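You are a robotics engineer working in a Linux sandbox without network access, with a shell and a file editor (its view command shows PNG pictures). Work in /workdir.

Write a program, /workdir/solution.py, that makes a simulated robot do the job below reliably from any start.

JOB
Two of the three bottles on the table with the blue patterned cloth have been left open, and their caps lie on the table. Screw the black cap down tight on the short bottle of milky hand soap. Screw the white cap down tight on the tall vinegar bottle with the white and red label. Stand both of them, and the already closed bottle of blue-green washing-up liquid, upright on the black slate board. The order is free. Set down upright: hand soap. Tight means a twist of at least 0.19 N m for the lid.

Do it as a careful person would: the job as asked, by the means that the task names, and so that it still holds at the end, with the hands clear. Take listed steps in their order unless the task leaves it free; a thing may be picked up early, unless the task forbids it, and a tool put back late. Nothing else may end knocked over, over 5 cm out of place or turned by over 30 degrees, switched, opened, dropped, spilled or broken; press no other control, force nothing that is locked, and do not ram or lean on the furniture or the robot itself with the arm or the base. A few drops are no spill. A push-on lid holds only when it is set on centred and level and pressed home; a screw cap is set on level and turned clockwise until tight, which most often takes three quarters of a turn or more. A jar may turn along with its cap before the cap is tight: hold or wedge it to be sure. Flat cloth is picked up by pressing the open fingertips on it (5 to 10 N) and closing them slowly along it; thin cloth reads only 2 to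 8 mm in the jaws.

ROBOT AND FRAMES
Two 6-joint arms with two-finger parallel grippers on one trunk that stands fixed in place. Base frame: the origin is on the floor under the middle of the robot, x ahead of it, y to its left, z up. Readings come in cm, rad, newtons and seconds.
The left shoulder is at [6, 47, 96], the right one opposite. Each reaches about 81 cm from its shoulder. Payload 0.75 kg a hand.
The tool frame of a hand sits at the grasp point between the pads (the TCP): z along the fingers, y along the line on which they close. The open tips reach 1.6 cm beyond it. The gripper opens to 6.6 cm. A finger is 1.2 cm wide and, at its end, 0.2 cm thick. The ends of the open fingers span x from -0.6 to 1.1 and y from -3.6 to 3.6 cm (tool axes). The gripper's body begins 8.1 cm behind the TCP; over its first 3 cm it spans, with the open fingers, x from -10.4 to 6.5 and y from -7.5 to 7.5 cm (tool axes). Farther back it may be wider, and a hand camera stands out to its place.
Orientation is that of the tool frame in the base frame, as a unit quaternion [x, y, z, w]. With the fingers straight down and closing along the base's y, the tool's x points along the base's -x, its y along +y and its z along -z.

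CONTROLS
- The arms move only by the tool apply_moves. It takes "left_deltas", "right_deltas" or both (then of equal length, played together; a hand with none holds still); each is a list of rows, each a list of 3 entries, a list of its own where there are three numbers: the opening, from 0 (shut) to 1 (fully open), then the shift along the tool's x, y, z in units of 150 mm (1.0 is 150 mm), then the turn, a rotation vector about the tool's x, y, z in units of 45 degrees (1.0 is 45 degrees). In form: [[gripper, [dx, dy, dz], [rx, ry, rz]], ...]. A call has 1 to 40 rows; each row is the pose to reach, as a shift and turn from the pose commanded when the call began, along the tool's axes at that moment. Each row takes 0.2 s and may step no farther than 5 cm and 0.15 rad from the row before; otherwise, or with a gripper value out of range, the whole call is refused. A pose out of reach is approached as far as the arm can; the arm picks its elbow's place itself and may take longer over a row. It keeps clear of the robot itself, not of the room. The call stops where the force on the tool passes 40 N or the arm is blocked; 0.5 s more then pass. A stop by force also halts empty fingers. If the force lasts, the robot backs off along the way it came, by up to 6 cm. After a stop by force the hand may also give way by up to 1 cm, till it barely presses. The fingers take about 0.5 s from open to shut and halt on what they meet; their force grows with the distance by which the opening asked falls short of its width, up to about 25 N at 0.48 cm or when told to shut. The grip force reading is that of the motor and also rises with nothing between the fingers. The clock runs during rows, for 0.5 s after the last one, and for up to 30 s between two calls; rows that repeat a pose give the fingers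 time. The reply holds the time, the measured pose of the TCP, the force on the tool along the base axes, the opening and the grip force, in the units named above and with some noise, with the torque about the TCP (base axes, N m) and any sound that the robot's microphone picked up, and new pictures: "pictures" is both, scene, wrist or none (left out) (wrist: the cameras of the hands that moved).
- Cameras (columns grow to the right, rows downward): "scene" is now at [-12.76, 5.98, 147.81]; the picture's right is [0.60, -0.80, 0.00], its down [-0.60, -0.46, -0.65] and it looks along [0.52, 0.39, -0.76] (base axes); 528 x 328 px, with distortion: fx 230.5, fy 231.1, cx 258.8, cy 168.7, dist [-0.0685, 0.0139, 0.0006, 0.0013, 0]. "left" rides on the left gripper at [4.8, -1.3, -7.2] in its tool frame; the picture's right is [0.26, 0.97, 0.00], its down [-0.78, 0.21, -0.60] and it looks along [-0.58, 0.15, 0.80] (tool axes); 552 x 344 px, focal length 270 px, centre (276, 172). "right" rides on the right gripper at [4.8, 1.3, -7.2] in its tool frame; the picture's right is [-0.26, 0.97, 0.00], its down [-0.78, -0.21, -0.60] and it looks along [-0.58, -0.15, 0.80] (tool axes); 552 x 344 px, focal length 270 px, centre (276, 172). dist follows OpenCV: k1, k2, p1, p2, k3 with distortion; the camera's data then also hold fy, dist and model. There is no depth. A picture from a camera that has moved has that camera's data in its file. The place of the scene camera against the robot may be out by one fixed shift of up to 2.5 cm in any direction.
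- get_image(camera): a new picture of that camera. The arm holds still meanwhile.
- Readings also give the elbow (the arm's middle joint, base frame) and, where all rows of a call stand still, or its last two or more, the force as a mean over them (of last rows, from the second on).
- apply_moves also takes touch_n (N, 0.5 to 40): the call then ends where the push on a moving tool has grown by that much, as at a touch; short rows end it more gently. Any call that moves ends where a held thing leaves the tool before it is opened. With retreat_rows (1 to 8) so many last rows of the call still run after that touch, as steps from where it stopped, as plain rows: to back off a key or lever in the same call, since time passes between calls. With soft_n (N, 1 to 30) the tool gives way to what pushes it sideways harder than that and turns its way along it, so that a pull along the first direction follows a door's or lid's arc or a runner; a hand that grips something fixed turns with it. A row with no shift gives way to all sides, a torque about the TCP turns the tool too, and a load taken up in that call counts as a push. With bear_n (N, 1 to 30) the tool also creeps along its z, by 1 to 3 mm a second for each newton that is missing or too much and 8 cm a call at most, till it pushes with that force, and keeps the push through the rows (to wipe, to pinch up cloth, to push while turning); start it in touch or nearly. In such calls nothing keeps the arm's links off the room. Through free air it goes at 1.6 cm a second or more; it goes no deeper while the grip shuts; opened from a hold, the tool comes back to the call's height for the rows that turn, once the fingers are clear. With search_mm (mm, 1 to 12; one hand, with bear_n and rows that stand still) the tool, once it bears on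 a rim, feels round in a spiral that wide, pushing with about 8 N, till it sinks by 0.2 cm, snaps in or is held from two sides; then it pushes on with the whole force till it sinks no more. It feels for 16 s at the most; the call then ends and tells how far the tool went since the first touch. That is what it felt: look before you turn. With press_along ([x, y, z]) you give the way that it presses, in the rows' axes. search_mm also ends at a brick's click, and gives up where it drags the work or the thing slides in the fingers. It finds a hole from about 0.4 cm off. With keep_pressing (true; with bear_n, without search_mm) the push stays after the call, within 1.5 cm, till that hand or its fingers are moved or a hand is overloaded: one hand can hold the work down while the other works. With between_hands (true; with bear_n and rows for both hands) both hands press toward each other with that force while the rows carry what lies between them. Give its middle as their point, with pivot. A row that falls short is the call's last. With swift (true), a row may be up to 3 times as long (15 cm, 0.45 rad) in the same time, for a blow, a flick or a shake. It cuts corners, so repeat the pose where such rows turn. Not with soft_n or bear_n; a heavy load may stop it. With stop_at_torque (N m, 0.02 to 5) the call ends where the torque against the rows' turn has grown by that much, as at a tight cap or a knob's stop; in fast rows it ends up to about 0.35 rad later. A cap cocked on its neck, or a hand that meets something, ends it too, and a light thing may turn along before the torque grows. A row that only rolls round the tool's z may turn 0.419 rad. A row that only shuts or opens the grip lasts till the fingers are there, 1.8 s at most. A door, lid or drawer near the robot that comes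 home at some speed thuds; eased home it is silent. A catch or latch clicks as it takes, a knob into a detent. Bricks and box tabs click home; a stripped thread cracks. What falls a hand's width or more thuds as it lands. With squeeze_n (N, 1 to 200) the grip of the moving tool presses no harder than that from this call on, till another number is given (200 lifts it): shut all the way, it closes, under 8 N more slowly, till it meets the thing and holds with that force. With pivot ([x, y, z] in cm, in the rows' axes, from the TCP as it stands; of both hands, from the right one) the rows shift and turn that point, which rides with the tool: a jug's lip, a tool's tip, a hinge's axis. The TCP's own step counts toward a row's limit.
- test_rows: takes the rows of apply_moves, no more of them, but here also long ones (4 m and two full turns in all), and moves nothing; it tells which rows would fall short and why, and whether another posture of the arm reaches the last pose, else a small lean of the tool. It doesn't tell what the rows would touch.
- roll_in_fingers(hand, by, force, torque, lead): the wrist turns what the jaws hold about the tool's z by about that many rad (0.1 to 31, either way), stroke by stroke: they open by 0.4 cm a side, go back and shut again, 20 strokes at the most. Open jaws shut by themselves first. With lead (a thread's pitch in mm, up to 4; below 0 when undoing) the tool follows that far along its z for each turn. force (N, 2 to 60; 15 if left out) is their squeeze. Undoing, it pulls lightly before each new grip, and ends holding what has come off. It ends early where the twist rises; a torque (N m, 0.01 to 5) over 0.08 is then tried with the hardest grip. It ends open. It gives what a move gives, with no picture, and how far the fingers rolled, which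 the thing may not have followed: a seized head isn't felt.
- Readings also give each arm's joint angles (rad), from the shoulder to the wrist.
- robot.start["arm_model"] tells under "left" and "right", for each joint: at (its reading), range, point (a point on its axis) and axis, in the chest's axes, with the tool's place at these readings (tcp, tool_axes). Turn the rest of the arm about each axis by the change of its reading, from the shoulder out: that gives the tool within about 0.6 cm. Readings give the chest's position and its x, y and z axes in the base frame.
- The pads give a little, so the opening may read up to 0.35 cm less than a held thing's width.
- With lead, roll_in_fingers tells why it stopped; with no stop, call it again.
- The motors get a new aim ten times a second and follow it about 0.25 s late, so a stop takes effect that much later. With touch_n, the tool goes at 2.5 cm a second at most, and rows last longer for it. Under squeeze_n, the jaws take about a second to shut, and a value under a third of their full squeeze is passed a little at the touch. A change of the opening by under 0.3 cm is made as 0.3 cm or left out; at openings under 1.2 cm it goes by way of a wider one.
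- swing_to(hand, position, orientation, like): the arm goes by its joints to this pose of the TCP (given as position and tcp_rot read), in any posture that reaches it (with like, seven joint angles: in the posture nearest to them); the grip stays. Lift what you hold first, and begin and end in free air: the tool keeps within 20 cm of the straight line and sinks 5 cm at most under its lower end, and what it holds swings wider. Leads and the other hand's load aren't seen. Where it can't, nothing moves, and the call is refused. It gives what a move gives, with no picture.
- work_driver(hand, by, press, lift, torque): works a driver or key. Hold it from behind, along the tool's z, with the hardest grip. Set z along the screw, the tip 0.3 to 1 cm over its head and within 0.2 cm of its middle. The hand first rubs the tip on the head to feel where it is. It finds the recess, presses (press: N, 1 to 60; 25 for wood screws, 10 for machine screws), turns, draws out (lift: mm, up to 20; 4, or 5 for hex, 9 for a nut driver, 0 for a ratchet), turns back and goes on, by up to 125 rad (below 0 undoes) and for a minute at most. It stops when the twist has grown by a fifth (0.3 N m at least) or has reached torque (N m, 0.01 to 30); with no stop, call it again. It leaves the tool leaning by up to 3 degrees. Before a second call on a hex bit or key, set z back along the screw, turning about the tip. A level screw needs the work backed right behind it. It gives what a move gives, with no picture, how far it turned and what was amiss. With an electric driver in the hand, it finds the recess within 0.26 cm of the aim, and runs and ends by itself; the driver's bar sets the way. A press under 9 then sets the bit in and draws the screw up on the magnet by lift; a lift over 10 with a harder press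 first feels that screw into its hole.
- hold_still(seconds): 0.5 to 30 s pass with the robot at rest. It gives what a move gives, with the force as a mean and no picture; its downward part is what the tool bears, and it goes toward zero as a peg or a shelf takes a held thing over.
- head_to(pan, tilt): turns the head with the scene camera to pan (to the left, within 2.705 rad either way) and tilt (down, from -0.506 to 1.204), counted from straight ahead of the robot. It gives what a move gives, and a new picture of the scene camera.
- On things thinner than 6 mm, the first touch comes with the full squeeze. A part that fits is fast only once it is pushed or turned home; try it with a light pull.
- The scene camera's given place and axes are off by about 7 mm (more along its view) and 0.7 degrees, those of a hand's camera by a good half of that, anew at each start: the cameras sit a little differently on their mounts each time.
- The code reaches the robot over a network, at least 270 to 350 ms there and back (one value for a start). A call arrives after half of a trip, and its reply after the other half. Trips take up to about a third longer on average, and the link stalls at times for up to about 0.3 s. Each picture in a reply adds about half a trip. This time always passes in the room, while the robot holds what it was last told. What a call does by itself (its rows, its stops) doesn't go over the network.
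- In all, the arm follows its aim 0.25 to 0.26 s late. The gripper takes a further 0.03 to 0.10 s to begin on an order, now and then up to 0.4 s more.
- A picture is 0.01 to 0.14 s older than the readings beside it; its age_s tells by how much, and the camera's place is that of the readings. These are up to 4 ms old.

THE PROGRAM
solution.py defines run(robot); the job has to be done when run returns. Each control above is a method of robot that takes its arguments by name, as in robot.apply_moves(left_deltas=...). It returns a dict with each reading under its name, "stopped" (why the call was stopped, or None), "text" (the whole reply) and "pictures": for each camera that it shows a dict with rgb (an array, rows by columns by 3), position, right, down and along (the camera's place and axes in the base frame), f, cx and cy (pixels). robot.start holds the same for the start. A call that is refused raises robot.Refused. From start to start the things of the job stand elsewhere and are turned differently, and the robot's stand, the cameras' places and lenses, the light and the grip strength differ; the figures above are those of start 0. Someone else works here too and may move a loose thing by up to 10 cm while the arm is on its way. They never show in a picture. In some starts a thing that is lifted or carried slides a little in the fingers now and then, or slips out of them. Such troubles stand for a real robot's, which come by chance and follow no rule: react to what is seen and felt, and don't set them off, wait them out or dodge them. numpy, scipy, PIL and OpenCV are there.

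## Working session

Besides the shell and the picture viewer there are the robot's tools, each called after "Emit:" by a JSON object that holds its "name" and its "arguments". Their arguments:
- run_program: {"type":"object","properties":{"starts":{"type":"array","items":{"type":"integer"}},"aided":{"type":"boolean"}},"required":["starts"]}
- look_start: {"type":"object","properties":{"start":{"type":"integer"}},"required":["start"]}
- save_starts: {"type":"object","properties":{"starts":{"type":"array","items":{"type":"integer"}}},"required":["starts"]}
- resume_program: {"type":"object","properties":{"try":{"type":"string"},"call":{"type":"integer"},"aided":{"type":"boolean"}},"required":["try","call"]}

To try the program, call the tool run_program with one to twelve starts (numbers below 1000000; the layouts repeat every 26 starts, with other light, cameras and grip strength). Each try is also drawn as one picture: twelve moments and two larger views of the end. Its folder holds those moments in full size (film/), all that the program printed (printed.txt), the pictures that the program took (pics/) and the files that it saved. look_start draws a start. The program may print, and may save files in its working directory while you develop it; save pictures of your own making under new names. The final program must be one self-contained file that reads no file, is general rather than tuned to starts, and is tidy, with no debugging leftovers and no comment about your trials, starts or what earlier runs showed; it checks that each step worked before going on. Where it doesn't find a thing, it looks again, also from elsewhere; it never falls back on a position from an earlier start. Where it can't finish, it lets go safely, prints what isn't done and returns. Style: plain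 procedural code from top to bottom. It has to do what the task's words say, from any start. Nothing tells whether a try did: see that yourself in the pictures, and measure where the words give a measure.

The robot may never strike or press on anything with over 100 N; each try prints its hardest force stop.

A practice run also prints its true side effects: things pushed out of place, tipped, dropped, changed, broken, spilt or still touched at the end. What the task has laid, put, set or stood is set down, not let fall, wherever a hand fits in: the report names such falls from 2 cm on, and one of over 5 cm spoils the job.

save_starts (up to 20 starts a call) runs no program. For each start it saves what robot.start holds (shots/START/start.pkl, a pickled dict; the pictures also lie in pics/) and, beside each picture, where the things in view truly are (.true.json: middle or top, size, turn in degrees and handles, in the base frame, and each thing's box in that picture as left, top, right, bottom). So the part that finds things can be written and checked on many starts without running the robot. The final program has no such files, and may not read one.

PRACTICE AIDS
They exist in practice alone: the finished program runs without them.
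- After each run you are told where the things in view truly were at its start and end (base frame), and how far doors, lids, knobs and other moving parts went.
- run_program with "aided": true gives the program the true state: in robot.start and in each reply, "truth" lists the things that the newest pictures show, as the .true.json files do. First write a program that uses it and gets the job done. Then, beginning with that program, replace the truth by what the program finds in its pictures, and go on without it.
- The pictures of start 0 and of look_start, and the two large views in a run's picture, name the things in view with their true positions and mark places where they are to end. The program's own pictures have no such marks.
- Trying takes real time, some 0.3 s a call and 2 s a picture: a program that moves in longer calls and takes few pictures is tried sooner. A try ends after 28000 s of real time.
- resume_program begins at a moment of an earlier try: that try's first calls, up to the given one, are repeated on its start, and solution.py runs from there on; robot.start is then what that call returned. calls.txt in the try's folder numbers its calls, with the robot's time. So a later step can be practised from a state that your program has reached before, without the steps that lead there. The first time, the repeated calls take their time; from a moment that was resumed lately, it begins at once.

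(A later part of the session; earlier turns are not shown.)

```bash
cd /workdir/dev; wc -l p*.py; cat p0_head.py p1_kin.py p2_motion.py
```

```text
   35 p0_head.py
  116 p1_kin.py
  111 p2_motion.py
  191 p3_vision.py
  231 p4_detect.py
  351 p5_plan.py
  457 p6_act.py
   21 probe1.py
   13 probe2.py
   11 probe3.py
   18 probe4.py
   18 probe5.py
   18 probe6.py
   28 probelib.py
   55 probelib2.py
 1674 total
"""Cap two open bottles and stand all three bottles on the slate board.

Lengths are in cm and angles in rad. The hand cameras are located against the pattern of the
table cloth, which calibrates the joints; all later poses are true poses in the base frame.
"""
import cv2
import numpy as np
from scipy import ndimage, sparse, spatial
from scipy.sparse import csgraph
from scipy.spatial.transform import Rotation

HANDS = ("left", "right")
SIDE = {"left": 1, "right": -1}
OTHER = {"left": "right", "right": "left"}
DOWN = np.pi / 2
UP = np.array([0.0, 0.0, 1.0])
TABLE = 74.9
CLOTH_WIDTH = 80
OPEN = 6.6
ATTEMPTS = 6

state = {}
arms = {}
things = {}

# Corners of a finger in the tool's axes, from its inner face outward, with a small margin.
FINGER = np.array([[x, y, z] for x, z, out in ((-0.8, 1.9, 0.5), (0.8, 1.9, 0.5), (-0.9, -1.0, 2.0),
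                                              (-2.2, -5.0, 3.5), (2.2, -3.0, 3.5))
                   for y in (-0.2, out)])
# An arm's calibration: joint offsets, tilt and shift of its base, shift and turn of its camera.
CALIBRATION_SPREAD = np.r_[[0.012] * 3, [0.06] * 3, [0.005] * 2, [0.12] * 3, [0.4] * 3, [0.005] * 3]
AS_READ = np.zeros(len(CALIBRATION_SPREAD))
SLACK = np.r_[[0.04] * 3, [0.0015] * 3]
# How far the aim of each joint has to lead it before it moves.
FRICTION = np.array([0.0015, 0.015, 0.003, 0.001, 0.003, 0.0005])


# ---------------------------------------------------------------- kinematics

def turn(axis, angle):
    """Rotation matrices about one coordinate axis."""
    angle = np.asarray(angle, float)
    i, j = (axis + 1) % 3, (axis + 2) % 3
    m = np.zeros(angle.shape + (3, 3))
    m[..., axis, axis] = 1
    m[..., i, i] = m[..., j, j] = np.cos(angle)
    m[..., j, i] = np.sin(angle)
    m[..., i, j] = -m[..., j, i]
    return m


def rot_exp(vector):
    return Rotation.from_rotvec(vector).as_matrix()


def rot_log(matrix):
    return Rotation.from_matrix(matrix).as_rotvec()


def slopes(function, size, step=1e-4):
    value = function(np.zeros(size))
    return value, np.stack([(function(step * e) - value) / step for e in np.eye(size)], -1)


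def tool_axes(yaw, pitch, roll=0.0):
    """Fingers pointing along yaw and down by pitch; a roll of pi puts the camera on top."""
    return turn(2, yaw) @ turn(1, DOWN + np.asarray(pitch)) @ turn(2, roll)


def set_up_arm(hand, start):
    model = start["arm_model"][hand]
    points = np.array(model["point"]) + start["chest position"]
    shoulder, elbow, wrist = points[1], points[3], points[5]
    at = model["at"]
    radial = np.array([np.cos(at[0]), -SIDE[hand] * np.sin(at[0]), 0.0])
    upper = elbow - shoulder
    limits = np.delete(np.array(model["range"]), 2, axis=0)
    arms[hand] = {
        "shoulder": shoulder,
        "links": (np.linalg.norm(upper), np.linalg.norm(wrist - elbow),
                  np.linalg.norm(np.array(model["tcp"]) - model["point"][5])),
        "crank": np.arctan2(upper @ radial, upper[2]) - at[1],
        "low": limits[:, 0], "high": limits[:, 1],
        "calibration": AS_READ, "lead": np.zeros(6), "grip": 1.0, "load": None,
    }
    tcp, tool = tool_pose(hand)
    place, axes = given_pose(start["pictures"][hand])
    arms[hand]["mount"] = tool.T @ (place - tcp), tool.T @ axes


def base_of(hand, calibration=None):
    """The shoulder's place and the axes of the arm's base."""
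    calibration = arms[hand]["calibration"] if calibration is None else calibration
    return arms[hand]["shoulder"] + calibration[8:11], turn(0, calibration[6]) @ turn(1, calibration[7])


def forward(hand, q, calibration=None):
    """TCP, tool axes, elbow and wrist for joint angles q (..., 6)."""
    arm, sign = arms[hand], -SIDE[hand]
    upper, fore, tool = arm["links"]
    shoulder, base = base_of(hand, calibration)
    waist = base @ turn(2, sign * q[..., 0])
    elbow = shoulder + upper * (waist @ turn(1, q[..., 1] + arm["crank"]))[..., 2]
    forearm = waist @ turn(1, q[..., 1] + q[..., 2])
    wrist = elbow + fore * forearm[..., 2]
    axes = forearm @ turn(2, sign * q[..., 3]) @ turn(1, q[..., 4]) @ turn(2, sign * q[..., 5])
    return wrist + tool * axes[..., 2], axes, elbow, wrist


def inverse(hand, position, axes):
    """Joint angles, elbow up and wrist bent forward; NaN where the pose is out of reach."""
    arm, sign = arms[hand], -SIDE[hand]
    upper, fore, tool = arm["links"]
    shoulder, base = base_of(hand)
    w = (np.asarray(position, float) - tool * axes[..., 2] - shoulder) @ base
    waist = np.arctan2(w[..., 1], w[..., 0])
    cosine = ((w ** 2).sum(-1) - upper ** 2 - fore ** 2) / (2 * upper * fore)
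    bend = np.arccos(np.where(np.abs(cosine) < 1, cosine, np.nan))
    lean = (np.arctan2(np.hypot(w[..., 0], w[..., 1]), w[..., 2])
            - np.arctan2(fore * np.sin(bend), upper + fore * np.cos(bend)))
    m = np.swapaxes(base @ turn(2, waist) @ turn(1, lean + bend), -1, -2) @ axes
    return np.stack([sign * waist, lean - arm["crank"], bend + arm["crank"],
                     sign * np.arctan2(m[..., 1, 2], m[..., 0, 2]),
                     np.arccos(np.clip(m[..., 2, 2], -1, 1)),
                     sign * np.arctan2(m[..., 2, 1], -m[..., 2, 0])], -1)


def given_pose(picture):
    axes = np.array([picture["right"], picture["down"], picture["along"]], float).T
    return np.array(picture["position"], float), Rotation.from_matrix(axes).as_matrix()


def read_joints(hand):
    """The joint readings, refined by the finer reading of the TCP's position."""
    q = np.delete(state["reply"][hand + "_joint angles"], 2)
    position, slope = slopes(lambda step: forward(hand, q + step, AS_READ)[0], 6)
    return q + np.linalg.pinv(slope, 0.02) @ (state["reply"][hand + "_position"] - position)


def joints(hand):
    """The true joint angles."""
    return read_joints(hand) + arms[hand]["calibration"][:6]


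def tool_pose(hand):
    """The true pose of the TCP."""
    return forward(hand, joints(hand))[:2]


def finger_gap(hand):
    return state["reply"][hand + "_finger_gap"]


# ---------------------------------------------------------------- motion

def call(control, **arguments):
    reply = getattr(state["robot"], control)(**arguments)
    if "left_position" in reply:
        state["reply"] = reply
    return reply


def apply_rows(hand, shifts, turns, **options):
    """One apply_moves call with shifts (cm) and turns (rad) in the tool's axes; True if not stopped."""
    rows = [[arms[hand]["grip"], (s / 15.0).tolist(), (t / (np.pi / 4)).tolist()]
            for s, t in zip(shifts, turns)]
    stopped = call("apply_moves", **{hand + "_deltas": rows}, **options)["stopped"]
    if stopped:
        arms[hand]["lead"] = np.zeros(6)
    load = arms[hand]["load"]
    if load and finger_gap(hand) < 0.6:
        arms[hand]["load"] = None
        raise RuntimeError(f"the {load} has slipped out of the {hand} hand")
    if load and stopped and "left the tool" in stopped:
        raise RuntimeError(f"the {load} has slipped in the {hand} hand")
    return not stopped


def stand(hand, rows=1, **options):
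    return apply_rows(hand, np.zeros((rows, 3)), np.zeros((rows, 3)), **options)


def set_grip(hand, opening, rows=1):
    """Open the fingers to so many cm, or shut them with 0; returns the gap that is left."""
    arms[hand]["grip"] = min(opening / OPEN, 1.0)
    stand(hand, rows)
    return finger_gap(hand)


def send(hand, path, **options):
    """Rows through joint angles as the motors count them, each aim leading by the friction."""
    arm, here = arms[hand], read_joints(hand)
    origin, frame = forward(hand, here + arm["lead"])[:2]
    aims = []
    for q, change in zip(path, np.diff(path, axis=0, prepend=here[None])):
        arm["lead"] = np.clip(arm["lead"] + np.clip(12 * change, -FRICTION, FRICTION), -FRICTION, FRICTION)
        aims.append(q + arm["lead"])
    positions, axes = forward(hand, np.array(aims))[:2]
    return apply_rows(hand, (positions - origin) @ frame, rot_log(frame.T @ axes), **options)


def spaced(hand, path, step):
    """Resample a path of joint angles into rows of at most step cm, eased at both ends."""
    knots = np.arange(len(path))
    fine = np.linspace(0, knots[-1], 30 * len(path))
    q = np.stack([np.interp(fine, knots, column) for column in path.T], -1)
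    positions, axes = forward(hand, q)[:2]
    angles = np.linalg.norm(rot_log(np.swapaxes(axes[:-1], 1, 2) @ axes[1:]), axis=1)
    lengths = np.maximum(np.linalg.norm(np.diff(positions, axis=0), axis=1) / step, angles / 0.115)
    along = np.r_[0, np.cumsum(lengths + 1e-9)]
    weights = np.ones(int(along[-1]) + 2)
    weights[[0, -1]] = 0.5
    marks = np.cumsum(weights) / weights.sum() * along[-1]
    return np.stack([np.interp(marks, along, column) for column in q.T], -1)


def follow(hand, path, step=3.5, **options):
    """Move through true joint angles; after a stop by force, go on slowly from there."""
    path = np.atleast_2d(path) - arms[hand]["calibration"][:6]
    for _ in range(3):
        path = spaced(hand, np.vstack([read_joints(hand), path]), step)
        while len(path) and send(hand, path[:40], **options):
            path = path[40:]
        if not len(path):
            return
        stand(hand, 2)
        path = path[np.abs(path[:40] - read_joints(hand)).max(1).argmin():]
        step = min(step, 1.0)
    raise RuntimeError(f"the {hand} arm is held up on its way")


def settle(hand, q, tolerance):
    """Repeat a small move until the TCP has come within the tolerance (of x and y, and of z)."""
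    aim = q - arms[hand]["calibration"][:6]
    for _ in range(5):
        error = forward(hand, q)[0] - tool_pose(hand)[0]
        if np.hypot(*error[:2]) < tolerance[0] and abs(error[2]) < tolerance[1]:
            return
        here = read_joints(hand)
        change = np.where(np.abs(aim - here) < 0.0007, 0, aim - here)
        if np.abs(change).max() > 0.06:
            follow(hand, q, 1.0)
        else:
            send(hand, here + np.outer([0.5, 1], change))


def slide(hand, position, axes, step=1.5, tolerance=None):
    """Move the TCP straight to a pose near by."""
    begin = tool_pose(hand)[0]
    path = inverse(hand, np.linspace(begin, position, 6)[1:], np.tile(axes, (5, 1, 1)))
    if not np.abs(np.diff(path, axis=0, prepend=joints(hand)[None])).max() < 1.0:
        raise RuntimeError(f"the {hand} arm does not reach that far")
    follow(hand, path, step)
    if tolerance:
        settle(hand, path[-1], tolerance)


def descend(hand, position, axes, heights):
    """Come down on a point in steps: no joint turns back, so each step can make up for the last."""
    for height in heights:
        follow(hand, inverse(hand, position + height * UP, axes), 0.7)
    note('  descended', tool_pose(hand)[0] - position - height * UP)
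```

```bash
cd /workdir/dev; cat p5_plan.py
```

```text
# ---------------------------------------------------------------- planning

# Each thing as stacked cylinders (radius, top) and, for bottles, the heights that matter.
SHAPES = {
    "washing-up liquid": [(3.8, 13.0), (2.7, 15.0), (1.5, 20.1)],
    "hand soap": [(3.2, 10.5), (2.4, 12.2), (1.5, 16.2)],
    "vinegar": [(2.5, 18.5), (1.5, 27.2)],
    "black cap": [(1.5, 1.6)],
    "white cap": [(1.5, 1.6)],
}
NECK_GRIP = {"washing-up liquid": 18.3, "hand soap": 14.3, "vinegar": 22.8}
BODY_GRIP = {"hand soap": 7.5, "vinegar": 14.0}
MOUTH = {"washing-up liquid": 19.6, "hand soap": 15.8, "vinegar": 26.8}
CAP_OF = {"hand soap": "black cap", "vinegar": "white cap"}
CAP_GRIP = 1.85
HOLD_PITCH = 0.42
STROKE = 2.8
# The task's 0.19 N m, and what the wrist's friction adds to its reading.
TIGHT = 0.19 + 0.08
SURVEY_TARGETS = [(34, 0), (60, 0), (34, -15), (34, 15), (42, -8), (58, 8), (42, 8)]
SLATE = np.array([33.0, 13.0, 1.8])
TRUNK_FRONT, TRUNK_TOP, MAST_FRONT = 17.5, 84.0, -8.0
# The gripper as balls (x, y, z, radius) in the tool's axes; a finger's y counts from its inner face.
FINGER_BALLS = np.array([[0.2, 0.1, 1.0, 0.8], [0.2, 0.4, -0.5, 1.3], [0.1, 0.9, -2.2, 1.8],
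                         [1.2, 1.2, -4.0, 1.8], [-1.2, 1.2, -4.0, 1.8], [0, 1.4, -6.2, 2.2]])
HAND_BALLS = np.array([[0, y, -8.7, 2.9] for y in (-5.6, -2.8, 0, 2.8, 5.6)]
                      + [[5.2, -1.4, -7.7, 1.4], [-1, 0, -11.6, 3.2], [-5, 0, -12, 2.2],
                         [-8.7, 0, -11.6, 3.2], [0, 0, -15.5, 3.8], [0, 0, -20, 3.8]])
TRAVEL = np.array([50, 50, 35, 15, 15, 8])
SAFE = 3.0
MARGINS = (SAFE, 2.0, 1.2)
STAND_OFF = 8.0
YAWS = np.radians(np.arange(-150, 151, 10))


def grip_height(name):
    """Where a bottle is carried: by its neck, or by its cap where that covers the neck."""
    return MOUTH[name] - 0.4 if name == "hand soap" and name in state["capped"] else NECK_GRIP[name]


def radius_of(name):
    return SHAPES[name][0][0]


def balls(hand, q, gap):
    """Centres and radii of the balls that stand for the arm at each row of joint angles."""
    tcp, axes, elbow, wrist = forward(hand, q)
    finger = FINGER_BALLS + [0, gap / 2, 0, 0]
    tool = np.vstack([finger, finger * [1, -1, 1, 1], HAND_BALLS * [1, SIDE[hand], 1, 1]])
    centres = [tcp[:, None] + tool[:, :3] @ np.swapaxes(axes, 1, 2),
               np.linspace(elbow, wrist, 7, endpoint=False, axis=1),
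               np.linspace(elbow, arms[hand]["shoulder"], 4, axis=1)[:, 1:-1]]
    return np.concatenate(centres, 1), np.r_[tool[:, 3], [4.5], [3.2] * 6, [4.5] * 2]


def beyond(*gaps):
    return np.sqrt(sum(np.maximum(gap, 0) ** 2 for gap in gaps))


def on_slate(points):
    """Coordinates along the slate from its near end, and across it from its middle line."""
    centre, yaw = state["slate"]
    return (points[..., :2] - centre) @ turn(2, yaw)[:2, :2] + [SLATE[0] / 2, 0]


def slate_gaps(points):
    return np.moveaxis(np.abs(on_slate(points) - [SLATE[0] / 2, 0]) - SLATE[:2] / 2, -1, 0)


def free_distance(points, ignore=()):
    """How far points are from the table, the trunk, the chairs and the things."""
    x, y, z = np.moveaxis(points, -1, 0)
    height = z - state["table"]
    distances = [beyond(x - TRUNK_FRONT, z - TRUNK_TOP), beyond(x - MAST_FRONT, np.abs(y) - 18),
                 beyond(CLOTH_WIDTH / 2 + 5 - np.abs(y - state["middle"]), height - 12)]
    if "table" not in ignore:
        distances.append(height)
    if state["unsure"]:
        distances.append(beyond(23 - x, height - 27.5))
    if state["slate"]:
        distances.append(beyond(*slate_gaps(points), height - SLATE[2]))
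    for name, foot in things.items():
        if name not in ignore:
            aside = np.hypot(x - foot[0], y - foot[1])
            distances += [beyond(aside - radius, z - foot[2] - top) for radius, top in SHAPES[name]]
    return np.min(distances, axis=0)


def within_reach(hand, q):
    """Well inside the joints' ranges, neither stretched out nor with the wrist straight or folded."""
    arm = arms[hand]
    return (np.all((q > arm["low"] + 0.14) & (q < arm["high"] - 0.14), -1)
            & (q[..., 2] - arm["crank"] > 0.75) & (q[..., 4] > 0.33) & (q[..., 4] < 1.76))


def strain(hand, q):
    return 40 * np.maximum(1.05 - (q[..., 2] - arms[hand]["crank"]), 0) + 20 * np.maximum(0.55 - q[..., 4], 0)


def clearance(hand, q, ignore=(), gap=OPEN):
    """The arm's least distance from everything else, the other arm included."""
    centres, radii = balls(hand, q, gap)
    distances = free_distance(centres, ignore)
    if "other arm" not in ignore:
        other = OTHER[hand]
        others, sizes = balls(other, joints(other)[None], finger_gap(other))
        for centre, size in zip(others[0], sizes):
            distances = np.minimum(distances, np.linalg.norm(centres - centre, axis=-1) - size)
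    return (distances - radii).min(1)


def room(hand, q, ignore=(), gap=OPEN):
    """The clearance for joint angles of any shape, and -9 where they are out of reach."""
    result = np.full(q.shape[:-1], -9.0)
    good = within_reach(hand, q)
    if good.any():
        result[good] = clearance(hand, q[good], ignore, gap)
    return result


def crowding(distance):
    """The cost of coming so near to something; infinite where it is too near."""
    return np.where(distance > 0.7, 3 * np.maximum(3.5 - distance, 0) ** 2, np.inf)


def rest_pose(hand):
    return inverse(hand, [27, SIDE[hand] * 46, 113], tool_axes(0.0, 1.35))


def inward(hand, points):
    """The level direction from points toward the shoulder."""
    way = (arms[hand]["shoulder"] - points) * [1, 1, 0]
    return way / np.linalg.norm(way, axis=-1, keepdims=True)


def route(hand, goal, margin):
    """A free path of joint angles from where the arm is to the goal, or None."""
    ends, gap = np.array([joints(hand), goal]), finger_gap(hand)
    tips, axes = forward(hand, ends)[:2]
    vias = np.vstack([inverse(hand, tips + up * UP + back * inward(hand, tips) - out * axes[..., 2], axes)
                      for up in (0, 5, 11, 18, 27) for back in (0, 8, 18) for out in (0, 6)])
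    vias = np.vstack([vias, np.c_[vias[:, :3], vias.reshape(-1, 2, 6)[:, ::-1].reshape(-1, 6)[:, 3:]]])
    nodes = np.vstack([ends, rest_pose(hand), vias[room(hand, vias, gap=gap) > margin]])
    lengths = np.linalg.norm((nodes[:, None] - nodes) * TRAVEL, axis=-1) + 6
    at_ends, passed = clearance(hand, ends, gap=gap) - 0.3, set()
    for _ in range(600):
        before = csgraph.dijkstra(lengths, indices=0, return_predecessors=True)[1]
        if before[1] < 0:
            break
        chain = [1]
        while chain[0]:
            chain.insert(0, before[chain[0]])
        for a, b in set(zip(chain, chain[1:])) - passed:
            q = np.linspace(nodes[a], nodes[b], int(lengths[a, b] / 1.5))
            away = np.linalg.norm(forward(hand, q)[0][:, None] - tips, axis=-1)
            if np.all(clearance(hand, q, gap=gap) > np.minimum(margin, (at_ends + 0.15 * away).min(1))):
                passed.add((a, b))
            else:
                lengths[a, b] = 0
        if passed.issuperset(zip(chain, chain[1:])):
            return nodes[chain[1:]]
    return None


def viewpoints(hand, target):
    """Free postures in which the hand's camera looks at the target; steep ones for calibrating."""
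    yaw, pitch, roll, distance = state["random"].uniform(
        [-np.pi, 0.75 if state["calibrated"] else 0.95, -np.pi, 40], [np.pi, DOWN, np.pi, 56], (3000, 4)).T
    aim = tool_axes(yaw, pitch, roll)
    axes = aim @ turn(1, 0.25)
    q = inverse(hand, target - distance[:, None] * aim[..., 2] - axes @ arms[hand]["mount"][0], axes)
    q = q[within_reach(hand, q) & (strain(hand, q) < 5) & (np.abs(q[:, 3]) < 1.7)]
    return q[room(hand, q) > SAFE + 1]


def way_out(axes):
    """The line on which a hand leaves a bottle and comes at it: back, and a little up."""
    return 0.25 * UP - axes[..., 2]


def side_joints(hand, points, yaws, pitch, back=0.0):
    """Joint angles that reach for points from the side, with the hand's camera on top."""
    axes = tool_axes(yaws, pitch, np.pi)
    return inverse(hand, points + back * way_out(axes), axes)


def entry_cost(hand, points, yaws, pitch, ignore):
    """The cost of reaching in from the side, or of drawing back from there."""
    q = np.array([side_joints(hand, points, yaws, pitch, back) for back in (0, 3, 6, 8.5)])
    cost = crowding(room(hand, q, ("table", *ignore)).min(0)) + strain(hand, q).max(0)
    return np.where(np.abs(np.diff(q, axis=0)).max((0, -1)) < 0.7, cost, np.inf)


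def can_come_at(hand, name, height, yaw, pitch):
    goal = side_joints(hand, things[name] + height * UP, yaw, pitch, STAND_OFF)
    return route(hand, goal, MARGINS[-1]) is not None


def floor_at(points):
    return state["table"] + SLATE[2] * (beyond(*slate_gaps(points)) == 0)


def carry_height(points):
    """The foot's height on the way: just over the cloth, and just over the slate near that."""
    return state["table"] + 2.2 + SLATE[2] * np.clip((11 - beyond(*slate_gaps(points))) / 5, 0, 1)


def standing_room(name, feet, ignore=()):
    """The gap between a thing on each foot and the other things."""
    gaps = [feet[..., 0] - TRUNK_FRONT, CLOTH_WIDTH / 2 - 6 - np.abs(feet[..., 1] - state["middle"])]
    gaps += [np.linalg.norm((feet - foot)[..., :2], axis=-1) - radius_of(other)
             for other, foot in things.items() if other not in (name, *ignore)]
    return np.min(gaps, axis=0) - radius_of(name)


def plan_carry(hand, name, pitch, feet, wish):
    """The cheapest low way for a bottle over a grid of feet, to an end whose cost is wish.

    Returns the cost and the way as rows of x, y and the hand's yaw."""
    lifted = np.dstack([feet[..., :2], carry_height(feet) + grip_height(name)])[:, :, None]
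    q = side_joints(hand, lifted, YAWS, pitch)
    cost = (crowding(room(hand, q, ("table", name), 3.0)) + strain(hand, q)
            + crowding(standing_room(name, feet))[..., None])
    free = np.isfinite(cost)
    nodes, q, cost = np.argwhere(free), q[free], cost[free]
    places, yaws = feet[nodes[:, 0], nodes[:, 1]], YAWS[nodes[:, 2]]
    starts = np.nonzero(np.linalg.norm((places - things[name])[:, :2], axis=1) < 0.1)[0]
    entry = entry_cost(hand, things[name] + grip_height(name) * UP, yaws[starts], pitch, [name])
    if not np.isfinite(entry).any():
        return np.inf, None
    a, b = spatial.cKDTree(nodes).query_pairs(1.8, output_type="ndarray").T
    lengths = np.linalg.norm(nodes[a] - nodes[b], axis=1) * (0.4 + 0.08 * (cost[a] + cost[b]))
    lengths[np.abs(q[a] - q[b]).max(1) > 0.7] = np.inf
    count = len(nodes)
    graph = sparse.coo_matrix((np.r_[lengths, entry + 1], (np.r_[a, starts], np.r_[b, [count] * len(starts)])),
                              (count + 1, count + 1))
    total, before = csgraph.dijkstra(graph, False, count, True)
    total = total[:-1] + wish[nodes[:, 0], nodes[:, 1]]
    ends = np.isfinite(total)
    total[ends] += entry_cost(hand, places[ends] + grip_height(name) * UP, yaws[ends], pitch, [name])
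    if not np.isfinite(total).any():
        return np.inf, None
    chain = [total.argmin()]
    while before[chain[0]] != count:
        chain.insert(0, before[chain[0]])
    return total.min(), np.c_[places[chain, :2], yaws[chain]]


def feet_around(name):
    """A grid of places to stand on that runs through the thing's own."""
    x, y = things[name][:2]
    x, y = np.meshgrid(np.arange(21 + (x - 21) % 1.5, 84, 1.5),
                       np.arange(-33 + (y - state["middle"] + 33) % 1.5, 33, 1.5) + state["middle"])
    return np.dstack([x, y, floor_at(np.dstack([x, y]))])


def plan_move(name, wish_for):
    """The best hand, pitch and way to bring a bottle to a place of the wished kind, or None."""
    feet = feet_around(name)
    wish = wish_for(name, feet)
    plans = [(*plan_carry(hand, name, pitch, feet, wish), hand, pitch)
             for hand in HANDS for pitch in (0.3, 0.65)]
    for cost, way, hand, pitch in sorted(plans, key=lambda plan: plan[0]):
        if way is not None and can_come_at(hand, name, grip_height(name), way[0, 2], pitch):
            return {"cost": cost, "way": way, "hand": hand, "pitch": pitch}
    return None


def slate_margin(name, feet):
    return -slate_gaps(feet).max(0) - radius_of(name)


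def is_placed(name):
    return name in things and slate_margin(name, things[name]) > -0.3


def slate_cost(name, feet, ignore=()):
    """The cost of standing so near to the slate's edges and to the other things."""
    margin = slate_margin(name, feet)
    return crowding(margin + 0.7) + 150 * (margin < 0.6) + crowding(standing_room(name, feet, ignore))


def slate_places(name, feet):
    """Inside the slate's edges, and far enough out to leave room for the bottles to come."""
    later = [other for other in NECK_GRIP if other != name and not is_placed(other)]
    along, across = np.moveaxis(on_slate(feet), -1, 0)
    spare = (along - radius_of(name) - 2 * sum(map(radius_of, later))) / (len(later) + 1)
    cost = slate_cost(name, feet) + 14 * len(later) * np.maximum(3.2 - spare, 0) ** 2 + 0.3 * across ** 2
    for other in later:
        own = slate_cost(other, feet, [name])
        free = np.isfinite(own)
        gaps = np.linalg.norm(feet[:, :, None] - feet[free], axis=-1) - radius_of(name) - radius_of(other)
        cost += np.where(along[free] < along[..., None], own[free] + crowding(gaps), np.inf).min(-1, initial=250)
    return cost


def cloth_places(name, feet):
    """Open places on the cloth."""
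    return (crowding(beyond(*slate_gaps(feet)) - radius_of(name))
            + crowding(standing_room(name, feet) / 2.5) + 0.5 * np.abs(feet[..., 1]))


def top_joints(hand, point, roll):
    """Joint angles with the fingers straight down at a point and the wrist rolled so."""
    q = inverse(hand, point, tool_axes(0.0, DOWN) + np.zeros(np.shape(point)[:-1] + (3, 3)))
    q = np.array(np.broadcast_arrays(*np.moveaxis(q[..., :5], -1, 0), roll))
    return np.moveaxis(q, 0, -1)


def plan_pick(hand, cap):
    """The cost of taking a cap from above, and the best roll of the wrist for it."""
    rolls = np.linspace(-2.8, 2.8, 29)
    q = np.array([top_joints(hand, things[cap] + (CAP_GRIP + up) * UP, rolls) for up in (0, 4, 8)])
    cost = (crowding(room(hand, q, ("table", "other arm", cap), 5.0).min(0)) + strain(hand, q).max(0)
            + 0.3 * np.abs(rolls))
    cost = np.nan_to_num(cost, nan=np.inf, posinf=np.inf)
    return cost.min(), rolls[cost.argmin()]


def plan_hold(hand, name, feet):
    """For each foot: the cost of holding the bottle by its body, and the best yaw for it."""
    cost = entry_cost(hand, feet[..., None, :] + BODY_GRIP[name] * UP, YAWS, HOLD_PITCH,
                      [name, "other arm"])
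    return cost.min(-1), YAWS[cost.argmin(-1)]


def work_cost(hand, name, foot):
    """The cost of capping a bottle on this foot with this hand while the other holds it."""
    q = np.array([top_joints(hand, foot + (MOUTH[name] + up) * UP, np.linspace(-2.8, 2.8, 15))
                  for up in (0.5, 3.5)])
    cost = crowding(room(hand, q, (name, "other arm"), 4.5).min()) + strain(hand, q).max()
    if not np.isfinite(cost):
        return np.inf
    stood, things[name] = things[name], foot
    cost += plan_hold(OTHER[hand], name, foot)[0]
    if name not in state["capped"]:
        cost += plan_pick(hand, CAP_OF[name])[0]
    things[name] = stood
    return cost


def work_places(name, feet):
    """Places on the cloth where one hand can hold the bottle and the other can cap it."""
    cost = crowding(beyond(*slate_gaps(feet)) - radius_of(name)) + crowding(standing_room(name, feet))
    reach = np.array([np.linalg.norm((feet - arms[hand]["shoulder"])[..., :2], axis=-1) for hand in HANDS])
    cost[(reach.min(0) > 54) | (reach.max(0) > 76)] = np.inf
    for i, j in np.argwhere(np.isfinite(cost)):
        cost[i, j] += work_cost(HANDS[reach[:, i, j].argmin()], name, feet[i, j])
    return cost
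```

```bash
cd /workdir/dev; cat p6_act.py
```

```text
# ---------------------------------------------------------------- looking

def take_view(hand):
    """A picture from the hand's camera, with the other arm masked out."""
    stand(hand, pictures="wrist")
    view, other = new_view(state["reply"], hand), OTHER[hand]
    centres, radii = balls(other, joints(other)[None], finger_gap(other))
    depths = (centres[0] - view["t"]) @ view["R"][:, 2]
    for pixel, depth, radius in zip(project(view, centres[0]), depths, radii):
        if depth > radius + 2 and not arms[other]["load"]:
            cv2.circle(view["mask"], pixel.astype(int).tolist(), int(view["lens"][0, 0] * radius / depth), 0, -1)
    return view


def go(hand, goal):
    """Move on a free way, the slower the narrower that is."""
    for margin, step in zip(MARGINS, (3.5, 2.0, 1.2)):
        path = route(hand, goal, margin)
        if path is not None:
            return follow(hand, path, step)
    raise RuntimeError(f"the {hand} arm has no free way")


def rest(hand):
    if np.abs(joints(hand) - rest_pose(hand)).max() > 0.08:
        go(hand, rest_pose(hand))


def rest_both():
    """Park both arms, first one that has a free way."""
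    first = "right" if route("left", rest_pose("left"), SAFE) is None else "left"
    rest(first)
    rest(OTHER[first])


def rise(hand):
    """Lift the hand over the top of all bottles, wherever they may stand."""
    tcp, axes = tool_pose(hand)
    path = [joints(hand)]
    for _ in range(20):
        centres, radii = balls(hand, path[-1][None], OPEN)
        if (centres[0, :, 2] - radii).min() > state["table"] + 30:
            break
        tcp = tcp + 2 * UP + 0.4 * inward(hand, tcp)
        q = inverse(hand, tcp, axes)
        smooth = within_reach(hand, q) and np.abs(q - path[-1]).max() < 0.3
        path.append(q if smooth else path[-1] - [0, 0.04, 0, 0, 0, 0])
    if len(path) > 1:
        follow(hand, path[1:], 2.0)


def survey(hand, targets):
    """Views of the targets from postures that differ as much as they can."""
    chosen = [joints(hand)]
    for target in targets:
        q = viewpoints(hand, target)
        if len(q):
            apart = np.linalg.norm((q[:, None] - chosen) * [2, 2, 2, 1, 1.5, 0.5], axis=-1).min(1)
            chosen.append(q[apart.argmax()])
    views = []
    for q in sorted(chosen[1:], key=lambda q: q[5]):
        if route(hand, q, MARGINS[-1]) is not None:
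            go(hand, q)
            views.append(take_view(hand))
    rest(hand)
    return views


def look_around(targets):
    """Survey with both hands, keeping them over all that may stand on the table."""
    state["unsure"] = True
    rest_both()
    views = survey("left", targets) + survey("right", targets)
    state["unsure"] = False
    return views


def locate_cloth():
    for hand in HANDS:
        follow(hand, rest_pose(hand))
    for pan, tilt in ((0.0, 0.9), (0.2, 0.8), (-0.2, 1.0)):
        middle = find_cloth(new_view(call("head_to", pan=pan, tilt=tilt), "scene"))
        if middle is not None:
            state["middle"] = middle
            return
    raise RuntimeError("the blue cloth is not to be seen")


def locate_things():
    """Find the slate, the bottles and the loose caps; the first time, also calibrate the arms."""
    targets = [foot + SHAPES[name][-1][1] / 2 * UP for name, foot in things.items()]
    targets += [np.array([x, state["middle"] + y, TABLE]) for x, y in SURVEY_TARGETS]
    views = look_around(targets[:len(SURVEY_TARGETS)])
    if not state["calibrated"]:
        state["calibrated"] = calibrate(views)
        note('calibrated', state["calibrated"], state['middle'], state['table'])
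        if not state["calibrated"]:
            raise RuntimeError("the cloth's pattern is too faint to go by")
    slate = find_slate(views)
    if slate is None:
        raise RuntimeError("the slate is not to be seen")
    state["slate"] = slate
    in_use = [CAP_OF.get(name) for name in state["capped"]] + [arms[hand]["load"] for hand in HANDS]
    names = [name for name in LOOKS if name not in in_use]
    for k, name in enumerate(names):
        foot, score = find_thing(name, views, names[:k])
        note('found', name, foot, score, slate_margin(name, foot))
        if score < (0.15 if name in MOUTH else 0.25):
            raise RuntimeError(f"the {name} is not to be seen")
        things[name] = foot
    if "black cap" in names and "white cap" in names:
        things["black cap"], things["white cap"] = sorted(
            (things["black cap"], things["white cap"]), key=lambda foot: brightness(foot, views))
        note('caps', [(k, things[k], brightness(things[k], views)) for k in ("black cap", "white cap")])


def confirm(name, hand):
    """Look from near by that a thing stands where it is thought to; returns the place that is seen."""
    view, place, parts, slack = take_view(hand), things[name], looks_of(name), 0.6
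    if parts[1:] and not in_sight(view, place + MOUTH[name] * UP):
        # Without its top, a bottle's distance from the camera is hard to tell.
        parts, slack = parts[:1], 2.7
    x, y, _ = place - view["t"]
    near = place * [1, 1, 0] + grid((0, 0), (slack, 0.6), 0.3) @ turn(2, np.arctan2(y, x)).T
    foot, score = best_foot(parts, [view], near)
    rival = best_foot(parts, [view], vacant(grid(place, (10.5, 10.5), 0.3), set(things) - {name}))
    note('confirm', name, foot - place, score, len(parts), rival[0] - place, rival[1])
    if score > max(0.2 if name in MOUTH else 0.6, 0.7 * rival[1]):
        return foot
    # A doubt is settled when a survey has since found the thing in the same place.
    if name in state["doubted"] and np.linalg.norm(place - state["doubted"][name]) < 0.8:
        return place
    state["doubted"][name] = place
    raise RuntimeError(f"the {name} is not where it was")


# ---------------------------------------------------------------- handling bottles

def shut_on(hand, name, least, most):
    gap = set_grip(hand, 0, 3)
    note('gripped', name, gap, tool_pose(hand)[0] - things.get(name, 0))
    if not least < gap < most:
        raise RuntimeError(f"the {hand} hand has no proper hold of the {name}")
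    arms[hand]["load"] = name


def let_go(hand, opening):
    arms[hand]["load"] = None
    set_grip(hand, opening, 2)


def reach_in(hand, name, height, yaw, pitch, short=0.0):
    """Come at a bottle from the side with open fingers, and look at it again on the way."""
    axes = tool_axes(yaw, pitch, np.pi)
    arms[hand]["grip"] = 1.0
    go(hand, side_joints(hand, things[name] + height * UP, yaw, pitch, STAND_OFF))
    confirm(name, hand)
    slide(hand, things[name] + height * UP + 4.5 * way_out(axes), axes, tolerance=(0.4, 0.6))
    confirm(name, hand)
    slide(hand, things[name] + height * UP - short * axes[:, 2], axes, 1.0, (0.25, 0.3))


def draw_back(hand):
    let_go(hand, OPEN)
    tcp, axes = tool_pose(hand)
    slide(hand, tcp + STAND_OFF * way_out(axes), axes, 1.2)


def set_down(hand, rows):
    """Lower the bottle until it bears on what is under it."""
    stand(hand, rows, bear_n=3, press_along=(-UP @ tool_pose(hand)[1]).tolist())


def move_bottle(name, plan):
    hand, pitch, way = plan["hand"], plan["pitch"], plan["way"]
    note('move', name, hand, pitch, way[0], way[-1], plan['cost'])
    reach_in(hand, name, grip_height(name), way[0, 2], pitch)
    shut_on(hand, name, 1.7, 3.3)
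    way[0, :2] = things[name][:2]
    way[1:-1] = (way[:-2] + 2 * way[1:-1] + way[2:]) / 4
    path = side_joints(hand, np.c_[way[:, :2], carry_height(way) + grip_height(name)], way[:, 2], pitch)
    follow(hand, path[0], 0.7)
    settle(hand, path[0], (0.6, 0.6))
    for k in range(1, len(path), 7):
        follow(hand, path[k:k + 7], 1.5)
        note('carry', name, finger_gap(hand), tool_pose(hand)[0] - forward(hand, path[k:k + 7][-1])[0])
    foot = np.r_[way[-1, :2], floor_at(way[-1])]
    descend(hand, foot + grip_height(name) * UP, tool_axes(way[-1, 2], pitch, np.pi), (1.5, 0.8))
    set_down(hand, 8)
    note('down', name, tool_pose(hand)[0] - foot - grip_height(name) * UP, finger_gap(hand))
    things[name] = np.r_[tool_pose(hand)[0][:2], foot[2]]
    draw_back(hand)
    confirm(name, hand)


# ---------------------------------------------------------------- handling caps

def pick_cap(hand, cap):
    roll = plan_pick(hand, cap)[1]
    arms[hand]["grip"] = 5.0 / OPEN
    go(hand, top_joints(hand, things[cap] + (CAP_GRIP + 6) * UP, roll))
    things[cap] = confirm(cap, hand)
    point, axes = forward(hand, top_joints(hand, things[cap] + CAP_GRIP * UP, roll))[:2]
    descend(hand, point, axes, (3.0, 2.0, 1.3, 0.65, 0))
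    shut_on(hand, cap, 2.7, 3.1)
    del things[cap]
    slide(hand, point + 4 * UP, axes)


def put_cap_down(hand):
    """Lay the cap that a hand still holds on a free place."""
    cap = arms[hand]["load"]
    choices = []
    for foot in grid((31, state["middle"] + 14 * SIDE[hand]), (6, 12), 3.0) + state["table"] * UP:
        things[cap] = foot
        cost, roll = plan_pick(hand, cap)
        choices.append((cost + cloth_places(cap, foot), roll, foot))
    cost, roll, foot = min(choices, key=lambda choice: choice[0])
    del things[cap]
    point, axes = forward(hand, top_joints(hand, foot + CAP_GRIP * UP, roll))[:2]
    go(hand, top_joints(hand, point + 5 * UP, roll))
    descend(hand, point, axes, (2.5, 1.5, 0.7))
    stand(hand, 6, bear_n=3)
    let_go(hand, 5.0)
    things[cap] = foot
    slide(hand, point + 5 * UP, axes)


def above_neck(hand, name):
    """Joint angles from which the hand's camera sees the neck past the held cap."""
    point, roll = things[name] + (MOUTH[name] + CAP_GRIP + 3.2) * UP, STROKE * SIDE[hand]
    return top_joints(hand, point - 1.5 * forward(hand, top_joints(hand, point, roll))[1][:, 0], roll)


def set_cap_on(hand, name):
    """Hook the cap's lower edge over the neck and draw it across until it sinks. True if it did."""
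    rim, lean, view = find_held_cap(take_view(hand), hand)
    if not find_top(view, name):
        return False
    level = forward(hand, above_neck(hand, name))[1]
    low_side = 1 if lean > 0.05 else -1
    axes = level @ turn(1, lean - 0.16 * low_side)
    centred = things[name] + MOUTH[name] * UP - axes @ rim
    descend(hand, centred + (0.05 + 0.3 * low_side) * level[:, 0], axes, (3.0, 2.2, 1.5, 0.8))
    for rows, across in ((4, 0.6 if low_side > 0 else 0.4), (1, 0.35), (1, 0.35), (1, -0.3)):
        shares = np.r_[np.zeros(rows), np.linspace(0.2, 1, 5), np.ones(4)]
        shifts = np.outer(shares, -low_side * across * level[:, 0] @ axes)
        apply_rows(hand, shifts, 0 * shifts, bear_n=3)
        note('set', name, (tool_pose(hand)[0] - centred) @ level, lids(name))
        if centred[2] - tool_pose(hand)[0][2] > 0.6:
            return True
    slide(hand, tool_pose(hand)[0] + 2.5 * UP, axes, 0.7)
    return False


def twist(hand, angle, step, **options):
    """Roll the hand clockwise about the cap; True if nothing stopped it."""
    turns = np.outer(np.linspace(0, angle, int(abs(angle) / step) + 2)[1:], [0, 0, 1])
    return apply_rows(hand, 0 * turns, turns, **options)


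def stroke_left(hand):
    return STROKE + SIDE[hand] * joints(hand)[5]


def leave_cap(hand, name):
    let_go(hand, 4.6)
    follow(hand, top_joints(hand, things[name] + (MOUTH[name] + 3.6) * UP, joints(hand)[5]), 1.2)


def take_cap_on_neck(hand, name):
    """Roll back and take the cap on the bottle by its middle, for a new stroke."""
    if stroke_left(hand) < 2 * STROKE - 0.3:
        twist(hand, stroke_left(hand) - 2 * STROKE, 0.38)
    find_top(take_view(hand), name)
    note('cap on neck', name, lids(name))
    q = top_joints(hand, things[name] + (MOUTH[name] + 0.7) * UP, joints(hand)[5])
    descend(hand, *forward(hand, q)[:2], (2.1, 1.4, 0.7, 0))
    gap = set_grip(hand, 0, 3)
    note('regripped', name, gap)
    if gap < 0.6:
        state["capped"].remove(name)
        raise RuntimeError(f"the {CAP_OF[name]} has fallen off")
    return gap > 2.7


def tighten(hand):
    """Turn on in small steps through the seal to the thread's end; returns the twist that lasts."""
    twists = []
    while len(twists) < 5:
        twist(hand, 0.1, 0.06)
        twists.append(state["reply"][hand + "_moment"][2])
        if twists[-1] > 0.5 or (len(twists) > 1 and max(twists[-2:]) < TIGHT):
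            break
    note('tighten', np.array(twists), finger_gap(hand))
    return np.mean(twists[-2:]) if finger_gap(hand) > 2.6 else 0.0


def screw_down(hand, name):
    """Turn the cap stroke by stroke until it is tight."""
    for _ in range(5):
        if take_cap_on_neck(hand, name):
            torque, before = 0.0, stroke_left(hand)
            while torque < TIGHT and stroke_left(hand) > 0.8:
                if twist(hand, stroke_left(hand) - 0.3, 0.14, bear_n=2, stop_at_torque=0.15):
                    break
                torque = tighten(hand)
            state["turned"][name] += before - stroke_left(hand)
            note('turned', name, state["turned"][name], torque, tool_pose(hand)[0] - things[name], lids(name))
            if torque >= TIGHT and state["turned"][name] > 3.5:
                print(f"The {CAP_OF[name]} is tight: the twist reads {torque:.2f} N m "
                      f"after {state['turned'][name] / (2 * np.pi):.2f} turns.")
                return leave_cap(hand, name)
            if torque >= TIGHT:
                # So early a stop means that the cap is cocked: turn it back until it lies level.
                twist(hand, stroke_left(hand) - 2 * STROKE, 0.14)
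                state["turned"][name] -= before - stroke_left(hand)
        leave_cap(hand, name)
    raise RuntimeError(f"the {CAP_OF[name]} does not come tight")


def cap_bottle(name, hand):
    """Close a bottle with one hand while the other holds it."""
    holder = OTHER[hand]
    note('cap', name, hand)
    if name not in state["capped"]:
        pick_cap(hand, CAP_OF[name])
    go(hand, above_neck(hand, name))
    hold = BODY_GRIP[name], plan_hold(holder, name, things[name])[1], HOLD_PITCH
    in_the_way = not can_come_at(holder, name, *hold)
    if in_the_way:
        rest(hand)
    reach_in(holder, name, *hold, short=0.4)
    shut_on(holder, name, 2 * radius_of(name) - 0.8, 2 * radius_of(name) + 0.1)
    if in_the_way:
        go(hand, above_neck(hand, name))
    checkpoint('held', name=name, hand=hand)
    for _ in range(5):
        if name in state["capped"]:
            break
        follow(hand, above_neck(hand, name), 1.0)
        if set_cap_on(hand, name):
            state["capped"].add(name)
            state["turned"][name] = 0.0
    if name not in state["capped"]:
        raise RuntimeError(f"the {CAP_OF[name]} does not go on")
    leave_cap(hand, name)
    screw_down(hand, name)
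    state["tight"].add(name)
    draw_back(holder)


# ---------------------------------------------------------------- the job

def undone():
    return ([f"the {name} is not capped tight" for name in CAP_OF if name not in state["tight"]]
            + [f"the {name} does not stand on the slate" for name in NECK_GRIP if not is_placed(name)])


def advance(name):
    """Do the next step for one bottle; False if none can be done as things stand."""
    if name in state["tight"]:
        plan = plan_move(name, slate_places)
    else:
        cost, hand = min((work_cost(hand, name, things[name]), hand) for hand in HANDS)
        yaw = plan_hold(OTHER[hand], name, things[name])[1]
        if np.isfinite(cost) and not can_come_at(OTHER[hand], name, BODY_GRIP[name], yaw, HOLD_PITCH):
            return False
        plan = plan_move(name, work_places) if cost > 10 else None
        note('work cost', name, cost, plan and plan['cost'])
        if np.isfinite(cost) and (plan is None or cost < plan["cost"] + 5):
            cap_bottle(name, hand)
            return True
    if plan:
        move_bottle(name, plan)
    return plan is not None


def make_room(names):
    """Move a bottle out of a crowded place."""
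    for name in state["random"].permutation(names):
        plan = plan_move(name, cloth_places)
        if plan and np.linalg.norm(plan["way"][-1, :2] - things[name][:2]) > 3:
            return move_bottle(name, plan)
    raise RuntimeError("no bottle can be reached")


def work(order):
    """Look at how things stand and go on step by step, until a fresh look finds nothing left to do."""
    if not state["calibrated"]:
        locate_cloth()
    for _ in range(3):
        locate_things()
        if not undone():
            return
        for hand in HANDS:
            if arms[hand]["load"]:
                put_cap_down(hand)
        checkpoint('located')
        for _ in range(14):
            rest_both()
            names = [name for name in order if name not in state["tight"] or not is_placed(name)]
            if not names:
                break
            if not any(advance(name) for name in names):
                make_room(names)
            checkpoint('step')
    raise RuntimeError("the work does not get on")


def free_hands():
    """Set down a bottle that is held, let go of all but a loose cap, and lift the hands clear."""
    for hand in sorted(HANDS, key=lambda hand: tool_pose(hand)[1][2, 2]):
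        if arms[hand]["load"] in NECK_GRIP:
            set_down(hand, 15)
        if tool_pose(hand)[1][2, 2] > -0.7 and tool_pose(hand)[0][2] < state["table"] + 31:
            draw_back(hand)
        elif not arms[hand]["load"]:
            let_go(hand, 5.0)
        rise(hand)


def give_up():
    """Let go of everything and park the arms."""
    free_hands()
    for hand in HANDS:
        if arms[hand]["load"]:
            put_cap_down(hand)
    rest_both()


def run(robot):
    state.update(robot=robot, reply=robot.start, table=TABLE, middle=0.0, slate=None, unsure=True,
                 calibrated=False, capped={"washing-up liquid"}, tight={"washing-up liquid"}, turned={},
                 doubted={}, random=np.random.default_rng(0))
    for hand in HANDS:
        set_up_arm(hand, robot.start)
    order = ["washing-up liquid", "hand soap", "vinegar"]
    for attempt in range(ATTEMPTS):
        try:
            if attempt:
                free_hands()
            work(order)
            print("Done.")
            return
        except (RuntimeError, ValueError, robot.Refused) as trouble:
            print(f"Trouble: {trouble}.")
            note('trouble', everything())
            if attempt % 2:
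                order.reverse()
    try:
        give_up()
    except (RuntimeError, ValueError, robot.Refused) as trouble:
        print(f"Trouble while letting go: {trouble}.")
    print("Not done: " + "; ".join(undone() or ["the last look did not bear out the result"]) + ".")
```

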